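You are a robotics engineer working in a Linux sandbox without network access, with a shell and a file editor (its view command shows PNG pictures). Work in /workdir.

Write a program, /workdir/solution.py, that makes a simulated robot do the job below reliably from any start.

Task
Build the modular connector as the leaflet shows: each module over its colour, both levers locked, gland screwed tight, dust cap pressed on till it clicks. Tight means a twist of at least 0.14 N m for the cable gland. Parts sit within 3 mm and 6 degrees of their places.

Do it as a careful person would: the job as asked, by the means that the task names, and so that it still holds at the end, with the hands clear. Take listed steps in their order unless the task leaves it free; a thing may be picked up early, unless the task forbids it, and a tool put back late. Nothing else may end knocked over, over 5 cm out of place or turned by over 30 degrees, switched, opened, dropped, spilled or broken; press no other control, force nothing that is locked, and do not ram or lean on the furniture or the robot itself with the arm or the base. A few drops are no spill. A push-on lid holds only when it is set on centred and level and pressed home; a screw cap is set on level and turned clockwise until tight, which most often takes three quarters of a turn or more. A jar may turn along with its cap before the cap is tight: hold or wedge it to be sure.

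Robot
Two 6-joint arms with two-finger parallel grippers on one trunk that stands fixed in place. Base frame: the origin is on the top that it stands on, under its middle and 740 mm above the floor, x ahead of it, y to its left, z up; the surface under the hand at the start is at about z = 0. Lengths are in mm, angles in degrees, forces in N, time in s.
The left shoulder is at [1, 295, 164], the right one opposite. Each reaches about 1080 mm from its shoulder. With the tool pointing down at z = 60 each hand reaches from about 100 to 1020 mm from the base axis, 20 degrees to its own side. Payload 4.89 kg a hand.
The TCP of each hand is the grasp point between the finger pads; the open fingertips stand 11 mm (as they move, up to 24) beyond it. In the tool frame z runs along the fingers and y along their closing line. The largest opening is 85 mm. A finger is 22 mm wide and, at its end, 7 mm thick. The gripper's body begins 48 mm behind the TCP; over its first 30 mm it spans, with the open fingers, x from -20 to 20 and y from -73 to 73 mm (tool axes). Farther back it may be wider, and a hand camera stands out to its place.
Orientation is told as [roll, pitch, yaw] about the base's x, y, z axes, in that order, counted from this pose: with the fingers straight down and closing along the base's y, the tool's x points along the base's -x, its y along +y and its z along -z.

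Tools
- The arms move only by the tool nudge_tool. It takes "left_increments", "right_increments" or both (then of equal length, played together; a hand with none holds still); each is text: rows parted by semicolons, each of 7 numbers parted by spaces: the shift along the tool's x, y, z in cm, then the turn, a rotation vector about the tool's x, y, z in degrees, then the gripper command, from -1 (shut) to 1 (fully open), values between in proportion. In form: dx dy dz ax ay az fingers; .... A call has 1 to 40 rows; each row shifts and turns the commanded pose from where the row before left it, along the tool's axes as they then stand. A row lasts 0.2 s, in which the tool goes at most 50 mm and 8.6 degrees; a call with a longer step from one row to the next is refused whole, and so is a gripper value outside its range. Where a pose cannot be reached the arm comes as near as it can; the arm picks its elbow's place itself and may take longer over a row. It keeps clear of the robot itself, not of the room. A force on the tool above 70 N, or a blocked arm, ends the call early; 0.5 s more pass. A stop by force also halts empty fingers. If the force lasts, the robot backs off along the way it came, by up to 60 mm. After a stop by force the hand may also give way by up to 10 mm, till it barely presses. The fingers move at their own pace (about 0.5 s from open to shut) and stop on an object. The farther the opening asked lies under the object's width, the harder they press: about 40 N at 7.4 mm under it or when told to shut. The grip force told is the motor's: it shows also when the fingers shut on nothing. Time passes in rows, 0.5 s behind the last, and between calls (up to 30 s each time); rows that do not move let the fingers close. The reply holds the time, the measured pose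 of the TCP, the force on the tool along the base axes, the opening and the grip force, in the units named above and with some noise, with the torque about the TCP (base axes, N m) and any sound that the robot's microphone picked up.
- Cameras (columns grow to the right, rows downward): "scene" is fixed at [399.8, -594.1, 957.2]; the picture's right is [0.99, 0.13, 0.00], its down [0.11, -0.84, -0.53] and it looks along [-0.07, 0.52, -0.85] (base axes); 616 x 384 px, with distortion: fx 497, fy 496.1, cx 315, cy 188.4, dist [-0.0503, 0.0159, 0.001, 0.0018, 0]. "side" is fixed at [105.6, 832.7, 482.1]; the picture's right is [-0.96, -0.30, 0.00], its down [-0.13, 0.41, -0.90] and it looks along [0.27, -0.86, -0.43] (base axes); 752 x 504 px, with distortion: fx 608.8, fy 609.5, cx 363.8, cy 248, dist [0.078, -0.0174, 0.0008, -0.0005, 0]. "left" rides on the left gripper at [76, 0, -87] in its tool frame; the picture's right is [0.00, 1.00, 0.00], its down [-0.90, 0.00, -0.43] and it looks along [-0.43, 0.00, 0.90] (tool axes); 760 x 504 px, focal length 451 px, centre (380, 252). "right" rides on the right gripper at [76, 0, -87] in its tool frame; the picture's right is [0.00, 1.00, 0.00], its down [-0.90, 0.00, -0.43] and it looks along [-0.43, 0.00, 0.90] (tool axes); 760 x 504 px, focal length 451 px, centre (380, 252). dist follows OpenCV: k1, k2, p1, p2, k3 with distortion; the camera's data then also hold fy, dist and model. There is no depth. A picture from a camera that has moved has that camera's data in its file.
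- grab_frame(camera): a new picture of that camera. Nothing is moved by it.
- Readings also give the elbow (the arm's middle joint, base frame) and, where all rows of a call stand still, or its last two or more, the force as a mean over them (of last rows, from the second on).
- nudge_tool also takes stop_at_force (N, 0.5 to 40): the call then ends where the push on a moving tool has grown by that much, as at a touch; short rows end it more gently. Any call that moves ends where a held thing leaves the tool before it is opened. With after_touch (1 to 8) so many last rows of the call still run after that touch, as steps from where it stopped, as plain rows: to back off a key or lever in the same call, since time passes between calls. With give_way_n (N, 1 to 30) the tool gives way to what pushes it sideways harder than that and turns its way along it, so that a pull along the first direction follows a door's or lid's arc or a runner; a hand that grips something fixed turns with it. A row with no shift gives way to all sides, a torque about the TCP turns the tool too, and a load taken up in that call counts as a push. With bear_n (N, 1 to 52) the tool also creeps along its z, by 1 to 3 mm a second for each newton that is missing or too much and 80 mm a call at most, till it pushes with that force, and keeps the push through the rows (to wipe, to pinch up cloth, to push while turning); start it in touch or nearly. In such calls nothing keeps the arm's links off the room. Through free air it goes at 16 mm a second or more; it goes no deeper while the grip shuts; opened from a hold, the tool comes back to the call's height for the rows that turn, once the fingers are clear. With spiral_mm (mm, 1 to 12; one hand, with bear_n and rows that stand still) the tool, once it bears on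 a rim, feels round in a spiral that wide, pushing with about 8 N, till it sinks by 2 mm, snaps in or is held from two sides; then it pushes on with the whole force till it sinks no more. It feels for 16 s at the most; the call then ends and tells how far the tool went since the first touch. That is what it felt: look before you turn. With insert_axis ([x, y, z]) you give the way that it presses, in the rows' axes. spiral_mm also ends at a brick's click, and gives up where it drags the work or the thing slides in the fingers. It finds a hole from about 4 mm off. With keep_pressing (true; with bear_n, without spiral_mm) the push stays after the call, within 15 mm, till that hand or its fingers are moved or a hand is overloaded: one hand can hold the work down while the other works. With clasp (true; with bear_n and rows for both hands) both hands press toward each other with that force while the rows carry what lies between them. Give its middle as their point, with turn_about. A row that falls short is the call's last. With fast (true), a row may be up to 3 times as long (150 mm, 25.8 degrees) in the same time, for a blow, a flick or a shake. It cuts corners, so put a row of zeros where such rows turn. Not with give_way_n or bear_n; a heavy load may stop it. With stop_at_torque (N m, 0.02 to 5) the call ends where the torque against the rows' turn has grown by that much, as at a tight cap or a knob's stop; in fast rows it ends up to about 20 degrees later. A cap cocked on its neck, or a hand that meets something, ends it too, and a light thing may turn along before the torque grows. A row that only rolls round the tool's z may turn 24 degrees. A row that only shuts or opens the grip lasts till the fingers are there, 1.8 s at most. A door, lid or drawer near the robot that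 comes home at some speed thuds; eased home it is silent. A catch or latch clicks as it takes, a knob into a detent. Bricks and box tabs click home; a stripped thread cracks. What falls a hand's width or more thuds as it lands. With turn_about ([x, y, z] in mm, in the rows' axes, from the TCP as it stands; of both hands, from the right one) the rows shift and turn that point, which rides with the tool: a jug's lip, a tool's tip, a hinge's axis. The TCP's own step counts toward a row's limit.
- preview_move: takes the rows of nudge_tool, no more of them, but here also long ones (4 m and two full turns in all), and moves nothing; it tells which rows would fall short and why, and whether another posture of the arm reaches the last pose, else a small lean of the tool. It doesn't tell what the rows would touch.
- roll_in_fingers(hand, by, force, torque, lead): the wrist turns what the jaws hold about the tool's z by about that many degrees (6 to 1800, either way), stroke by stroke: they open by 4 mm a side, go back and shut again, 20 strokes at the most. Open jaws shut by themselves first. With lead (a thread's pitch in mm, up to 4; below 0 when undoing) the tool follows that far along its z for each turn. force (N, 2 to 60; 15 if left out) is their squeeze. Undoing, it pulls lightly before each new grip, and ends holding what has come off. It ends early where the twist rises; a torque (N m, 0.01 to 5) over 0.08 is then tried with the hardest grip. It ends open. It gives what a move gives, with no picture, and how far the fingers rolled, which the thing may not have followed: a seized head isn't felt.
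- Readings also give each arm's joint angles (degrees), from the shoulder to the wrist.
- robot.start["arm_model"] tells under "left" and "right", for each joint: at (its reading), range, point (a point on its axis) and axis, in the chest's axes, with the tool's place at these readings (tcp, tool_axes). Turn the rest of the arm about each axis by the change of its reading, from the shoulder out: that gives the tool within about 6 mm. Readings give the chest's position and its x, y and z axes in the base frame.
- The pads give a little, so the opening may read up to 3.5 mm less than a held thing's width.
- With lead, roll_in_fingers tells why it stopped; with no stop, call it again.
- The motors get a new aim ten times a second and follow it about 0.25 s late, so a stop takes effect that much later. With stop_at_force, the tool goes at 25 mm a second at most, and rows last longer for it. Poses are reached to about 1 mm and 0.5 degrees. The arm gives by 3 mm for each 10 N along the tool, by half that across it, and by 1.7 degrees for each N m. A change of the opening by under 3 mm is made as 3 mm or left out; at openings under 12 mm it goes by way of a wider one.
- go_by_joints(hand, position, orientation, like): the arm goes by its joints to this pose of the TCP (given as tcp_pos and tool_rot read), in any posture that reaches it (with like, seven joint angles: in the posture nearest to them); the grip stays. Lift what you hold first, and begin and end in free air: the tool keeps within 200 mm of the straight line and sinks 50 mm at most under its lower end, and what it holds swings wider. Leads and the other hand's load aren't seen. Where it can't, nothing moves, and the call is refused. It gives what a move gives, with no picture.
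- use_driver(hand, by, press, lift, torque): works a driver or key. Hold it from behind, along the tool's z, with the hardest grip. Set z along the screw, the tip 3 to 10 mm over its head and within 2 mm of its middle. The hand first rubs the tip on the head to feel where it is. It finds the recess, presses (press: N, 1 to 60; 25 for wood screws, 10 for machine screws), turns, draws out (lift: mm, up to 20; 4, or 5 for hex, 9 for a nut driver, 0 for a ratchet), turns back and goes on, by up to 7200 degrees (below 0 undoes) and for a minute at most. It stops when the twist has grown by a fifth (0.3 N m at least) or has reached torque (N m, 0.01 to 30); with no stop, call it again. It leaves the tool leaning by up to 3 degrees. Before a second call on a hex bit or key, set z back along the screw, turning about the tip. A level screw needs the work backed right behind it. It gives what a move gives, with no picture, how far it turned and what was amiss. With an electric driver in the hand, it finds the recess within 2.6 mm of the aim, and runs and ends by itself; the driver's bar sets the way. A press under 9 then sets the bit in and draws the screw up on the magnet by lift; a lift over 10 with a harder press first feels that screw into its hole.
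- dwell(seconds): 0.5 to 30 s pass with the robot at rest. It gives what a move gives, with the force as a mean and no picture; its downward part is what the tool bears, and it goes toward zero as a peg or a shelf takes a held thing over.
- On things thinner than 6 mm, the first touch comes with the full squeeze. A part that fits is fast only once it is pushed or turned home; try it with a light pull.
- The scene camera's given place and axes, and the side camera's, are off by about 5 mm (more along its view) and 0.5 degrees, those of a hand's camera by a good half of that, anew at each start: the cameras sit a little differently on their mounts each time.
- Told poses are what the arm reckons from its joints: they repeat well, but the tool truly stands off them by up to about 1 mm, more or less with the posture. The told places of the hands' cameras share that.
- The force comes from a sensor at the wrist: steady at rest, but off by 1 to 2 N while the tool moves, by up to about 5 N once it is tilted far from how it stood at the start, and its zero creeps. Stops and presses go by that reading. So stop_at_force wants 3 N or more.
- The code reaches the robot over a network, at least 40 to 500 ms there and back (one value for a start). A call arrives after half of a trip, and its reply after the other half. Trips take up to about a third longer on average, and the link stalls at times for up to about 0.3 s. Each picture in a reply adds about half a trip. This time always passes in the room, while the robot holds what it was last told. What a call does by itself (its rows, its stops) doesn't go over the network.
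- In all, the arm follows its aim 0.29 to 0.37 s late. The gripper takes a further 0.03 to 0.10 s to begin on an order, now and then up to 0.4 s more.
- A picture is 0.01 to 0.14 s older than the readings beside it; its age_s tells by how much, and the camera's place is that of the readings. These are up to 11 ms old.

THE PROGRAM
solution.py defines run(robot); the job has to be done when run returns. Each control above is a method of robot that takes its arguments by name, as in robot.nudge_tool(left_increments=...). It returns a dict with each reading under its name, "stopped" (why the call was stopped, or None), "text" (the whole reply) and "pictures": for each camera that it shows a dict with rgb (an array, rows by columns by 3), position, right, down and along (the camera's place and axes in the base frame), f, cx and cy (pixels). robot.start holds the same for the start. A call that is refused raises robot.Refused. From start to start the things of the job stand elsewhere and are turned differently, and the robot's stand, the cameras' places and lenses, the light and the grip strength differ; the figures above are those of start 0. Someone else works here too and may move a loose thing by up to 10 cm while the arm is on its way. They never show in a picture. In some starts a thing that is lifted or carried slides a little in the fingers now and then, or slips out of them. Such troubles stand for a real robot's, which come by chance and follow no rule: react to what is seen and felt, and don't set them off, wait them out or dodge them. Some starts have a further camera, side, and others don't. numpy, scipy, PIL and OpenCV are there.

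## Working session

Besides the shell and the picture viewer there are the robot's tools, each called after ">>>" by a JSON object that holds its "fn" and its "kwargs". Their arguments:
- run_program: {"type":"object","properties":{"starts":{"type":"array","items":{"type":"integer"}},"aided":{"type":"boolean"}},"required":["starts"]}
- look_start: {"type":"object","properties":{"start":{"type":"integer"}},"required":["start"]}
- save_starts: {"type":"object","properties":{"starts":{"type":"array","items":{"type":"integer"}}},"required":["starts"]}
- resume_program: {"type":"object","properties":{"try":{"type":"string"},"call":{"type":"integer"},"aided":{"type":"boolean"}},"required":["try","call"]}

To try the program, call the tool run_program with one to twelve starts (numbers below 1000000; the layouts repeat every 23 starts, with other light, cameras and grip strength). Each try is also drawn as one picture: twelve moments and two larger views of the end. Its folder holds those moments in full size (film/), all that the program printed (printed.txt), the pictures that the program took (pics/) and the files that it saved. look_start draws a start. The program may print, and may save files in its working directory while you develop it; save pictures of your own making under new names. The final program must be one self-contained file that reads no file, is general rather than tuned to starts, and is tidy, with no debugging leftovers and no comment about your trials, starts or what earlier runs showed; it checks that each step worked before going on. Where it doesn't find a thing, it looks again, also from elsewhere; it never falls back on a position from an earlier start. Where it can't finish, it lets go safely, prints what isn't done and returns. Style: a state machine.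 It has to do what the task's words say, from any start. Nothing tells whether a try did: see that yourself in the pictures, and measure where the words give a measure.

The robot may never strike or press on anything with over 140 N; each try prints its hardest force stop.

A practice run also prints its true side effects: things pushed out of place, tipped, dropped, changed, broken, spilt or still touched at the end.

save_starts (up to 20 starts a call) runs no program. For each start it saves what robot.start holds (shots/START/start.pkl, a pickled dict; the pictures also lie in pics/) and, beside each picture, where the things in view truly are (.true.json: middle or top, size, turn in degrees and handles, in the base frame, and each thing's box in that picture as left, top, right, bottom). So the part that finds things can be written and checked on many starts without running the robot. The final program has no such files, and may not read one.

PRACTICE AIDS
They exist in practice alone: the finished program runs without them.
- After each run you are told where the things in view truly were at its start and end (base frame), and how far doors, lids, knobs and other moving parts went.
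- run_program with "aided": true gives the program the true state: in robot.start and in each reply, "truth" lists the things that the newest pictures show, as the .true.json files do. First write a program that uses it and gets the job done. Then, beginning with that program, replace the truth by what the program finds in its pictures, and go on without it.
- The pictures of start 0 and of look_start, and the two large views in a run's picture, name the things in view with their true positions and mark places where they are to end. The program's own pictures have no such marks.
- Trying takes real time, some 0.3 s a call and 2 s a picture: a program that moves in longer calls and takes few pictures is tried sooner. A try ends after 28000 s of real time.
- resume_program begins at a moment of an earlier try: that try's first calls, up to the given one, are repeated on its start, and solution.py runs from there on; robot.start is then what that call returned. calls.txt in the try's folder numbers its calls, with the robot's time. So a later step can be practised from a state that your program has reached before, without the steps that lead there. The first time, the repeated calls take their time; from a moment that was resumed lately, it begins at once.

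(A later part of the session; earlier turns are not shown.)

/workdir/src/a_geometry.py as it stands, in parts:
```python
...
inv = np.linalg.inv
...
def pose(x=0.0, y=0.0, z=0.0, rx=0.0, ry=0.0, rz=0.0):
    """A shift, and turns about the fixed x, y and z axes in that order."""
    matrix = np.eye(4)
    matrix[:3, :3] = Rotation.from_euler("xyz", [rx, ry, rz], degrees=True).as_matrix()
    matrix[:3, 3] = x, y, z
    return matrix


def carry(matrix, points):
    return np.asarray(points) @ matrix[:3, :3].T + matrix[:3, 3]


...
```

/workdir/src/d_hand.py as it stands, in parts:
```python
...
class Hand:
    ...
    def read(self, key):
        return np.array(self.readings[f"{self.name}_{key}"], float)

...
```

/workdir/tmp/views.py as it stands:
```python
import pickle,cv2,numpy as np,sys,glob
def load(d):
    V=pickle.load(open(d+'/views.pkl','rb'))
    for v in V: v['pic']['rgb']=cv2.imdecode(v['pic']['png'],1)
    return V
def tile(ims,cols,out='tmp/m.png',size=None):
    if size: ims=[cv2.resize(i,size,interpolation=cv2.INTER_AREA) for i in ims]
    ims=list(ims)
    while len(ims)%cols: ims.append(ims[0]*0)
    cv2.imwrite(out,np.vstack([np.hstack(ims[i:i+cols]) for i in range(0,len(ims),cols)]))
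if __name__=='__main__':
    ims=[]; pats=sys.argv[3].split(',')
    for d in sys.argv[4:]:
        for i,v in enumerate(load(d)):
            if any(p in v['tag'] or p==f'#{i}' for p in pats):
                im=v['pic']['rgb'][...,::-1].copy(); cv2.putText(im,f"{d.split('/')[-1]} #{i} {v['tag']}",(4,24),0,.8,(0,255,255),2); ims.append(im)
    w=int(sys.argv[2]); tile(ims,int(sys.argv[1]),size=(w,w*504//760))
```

View /workdir/tmp/m.png

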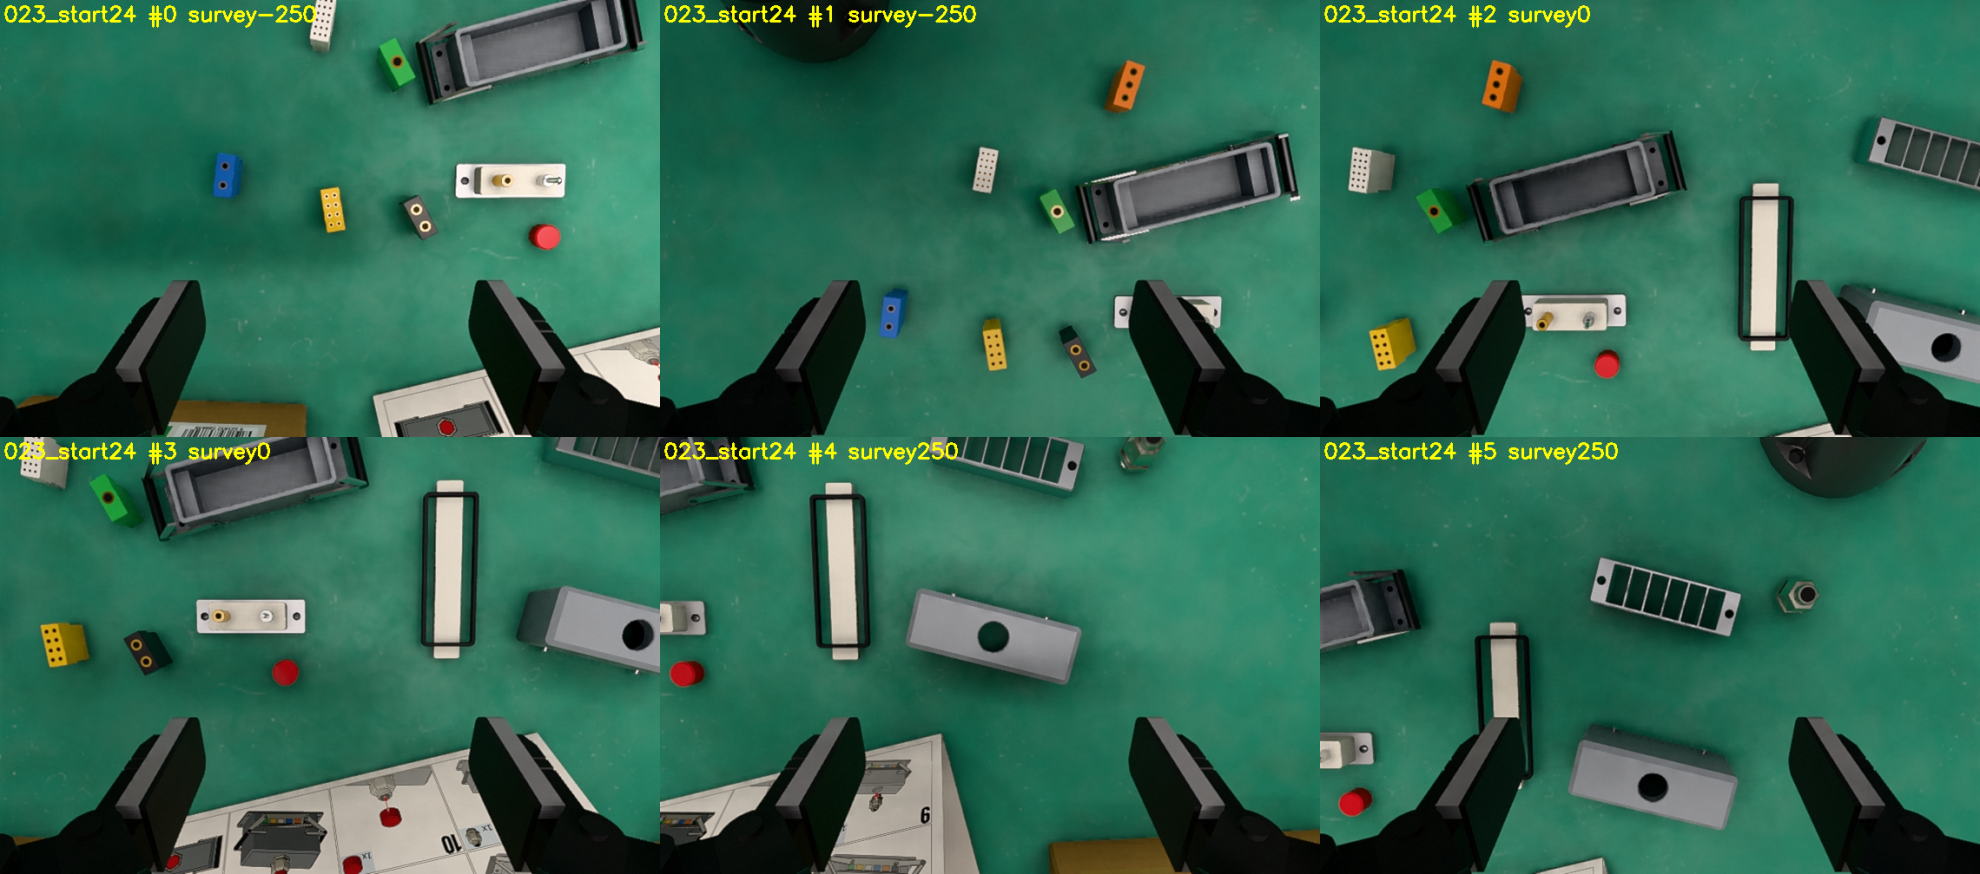

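```bash
cd /workdir && python3 tmp/views.py 5 400 'high,low,cal' runs/023_start27
```

```text
(no output)
```

View /workdir/tmp/m.png

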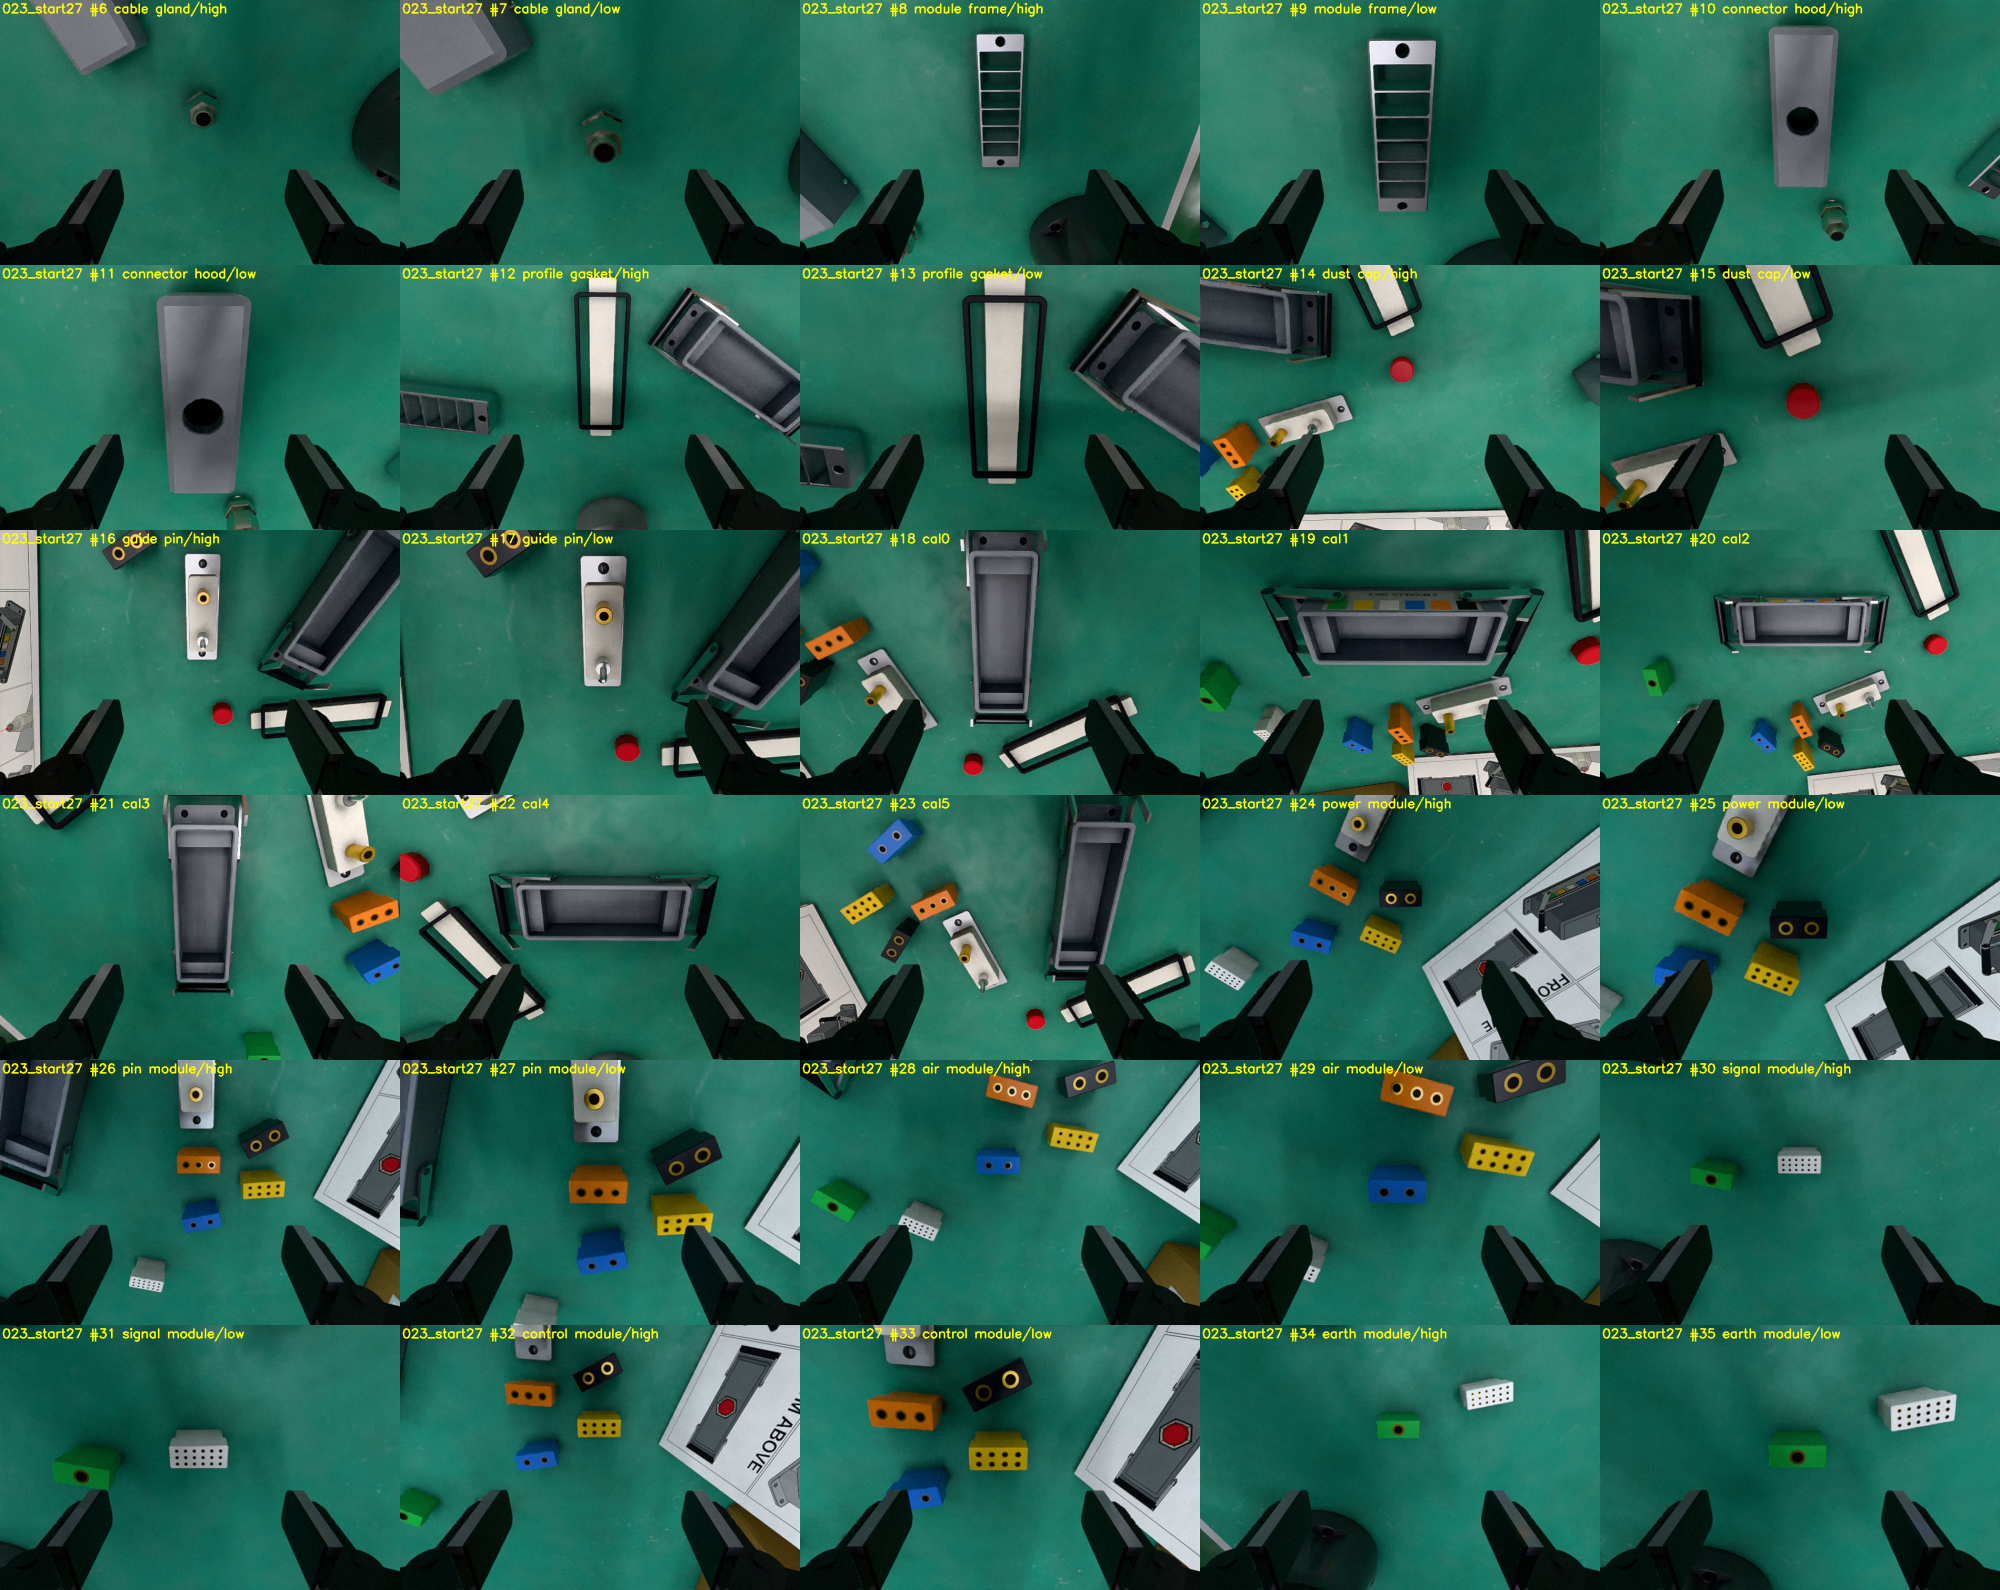

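```bash
cd /workdir && python3 - <<'E'
import sys; sys.path.insert(0,'tmp')
from views import *
exec(open('src/a_geometry.py').read())
np.set_printoptions(precision=3,suppress=True,linewidth=170)
V=load('runs/023_start27')
for v in V[:3]+V[20:26]:
    p=v['pic']; C=np.eye(4); C[:3,:3]=np.c_[p['right'],p['down'],p['along']]; C[:3,3]=p['position']
    M=inv(v['tool'])@C
    print(v['hand'],M[:3,3],Rotation.from_matrix(M[:3,:3]).as_euler('xyz',degrees=True),p['right'])
print({k:v for k,v in p.items() if k not in('rgb','png')})
# module tops, rectified
ims=[]
for d in ('runs/023_start24','runs/023_start29','runs/023_start30'):
  for v in load(d):
    if 'module/low' in v['tag']:
        n=v['tag'][:-4]; t=[t for t in v['truth'] if t['name']==n][0]
        P=pose(*t['centre'][:2],0,rz=t['yaw']); C=v['tool']@pose(76,0,-87,-25.52,0,90)
        xs,ys=np.meshgrid(np.arange(-14,14,.125),np.arange(-25,25,.125))
        X=carry(inv(C)@P,np.stack([xs,ys,xs*0+35],-1)); uv=(X[...,:2]/X[...,2:]*450.9+[379.5,251.5]).astype(np.float32)
        ims.append(cv2.remap(v['pic']['rgb'],uv[...,0],uv[...,1],cv2.INTER_CUBIC)[...,::-1])
tile(ims,9)
E
```

```text
right [ 76.088  -0.624 -87.192] [-25.484   0.025  89.948] [-0.001  1.     0.004]
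right [ 75.834  -0.728 -86.979] [-25.45    0.048  89.919] [-0.001  1.    -0.004]
right [ 75.586  -0.557 -87.237] [-25.454   0.053  89.855] [-0.005  1.     0.002]
right [ 75.543  -0.366 -87.033] [-25.505   0.033  89.922] [0.428 0.904 0.002]
right [ 75.702   0.518 -86.535] [-25.483   0.025  89.874] [ 0.907 -0.421 -0.003]
right [ 76.905   0.621 -86.866] [-25.492  -0.097  89.901] [-0.421 -0.907 -0.002]
right [ 76.728  -0.606 -86.87 ] [-25.516  -0.012  89.888] [-0.909  0.416  0.002]
left [ 77.188   0.795 -85.37 ] [-25.497  -0.017  89.921] [ 0.868  0.497 -0.   ]
left [ 77.171   0.586 -85.501] [-25.443   0.031  89.914] [ 0.863  0.506 -0.001]
{'position': array([396.7, -73.6, 176.4]), 'right': array([ 0.863,  0.506, -0.001]), 'down': array([ 0.457, -0.779,  0.43 ]), 'along': array([ 0.216, -0.371, -0.903]), 'f': 450.9, 'cx': 380.0, 'cy': 252.0, 'age_s': 0.138}
```

View /workdir/tmp/m.png

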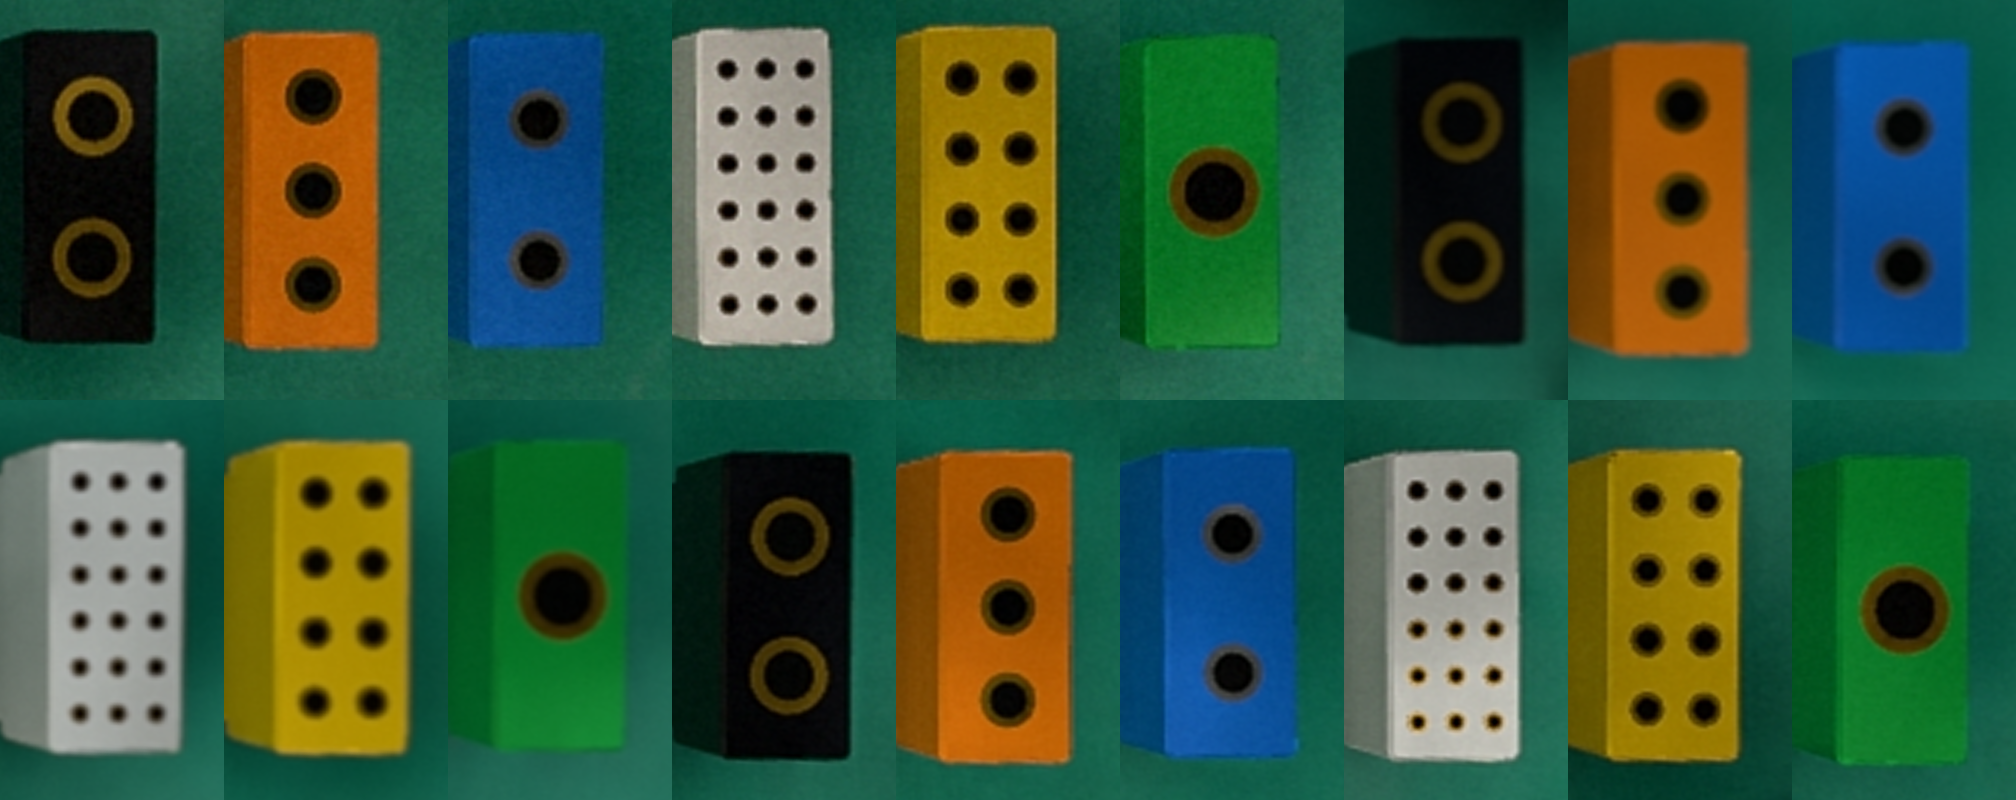

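```bash
cd /workdir && python3 - <<'E'
import sys; sys.path.insert(0,'tmp')
from views import *
exec(open('src/a_geometry.py').read())
ims=[]
for tag,n,z in(('cable gland/low','cable gland',46.5),('cable gland/high','cable gland',46.5),('survey250','cable gland',46.5),('guide pin/low','guide pin',32),('guide pin/low','guide bush',43),('dust cap/low','dust cap',14.5)):
  for d in ('24','27','29','30','32','37','40','41','43'):
    v=[v for v in load('runs/023_start'+d) if v['tag']==tag][-1]; t=[t for t in v['truth'] if t['name']==n]
    if not t: ims.append(ims[0]*0); continue
    t=t[0]
    P=pose(*t['centre'][:2],0,rz=t['yaw']); C=v['tool']@pose(76,0,-87,-25.52,0,90)
    k=.25 if 'gland' in n else 1/6
    xs,ys=np.meshgrid(np.arange(-108,108)*k,-np.arange(-108,108)*k)
    X=carry(inv(C)@P,np.stack([xs,ys,xs*0+z],-1)); uv=(X[...,:2]/X[...,2:]*450.9+[379.5,251.5]).astype(np.float32)
    im=cv2.remap(v['pic']['rgb'],uv[...,0],uv[...,1],cv2.INTER_CUBIC)[...,::-1]
    ims.append(((im/255)**(.7 if 'gland' in n else 1)*255).astype(np.uint8))
tile(ims,9)
E
```

```text
(no output)
```

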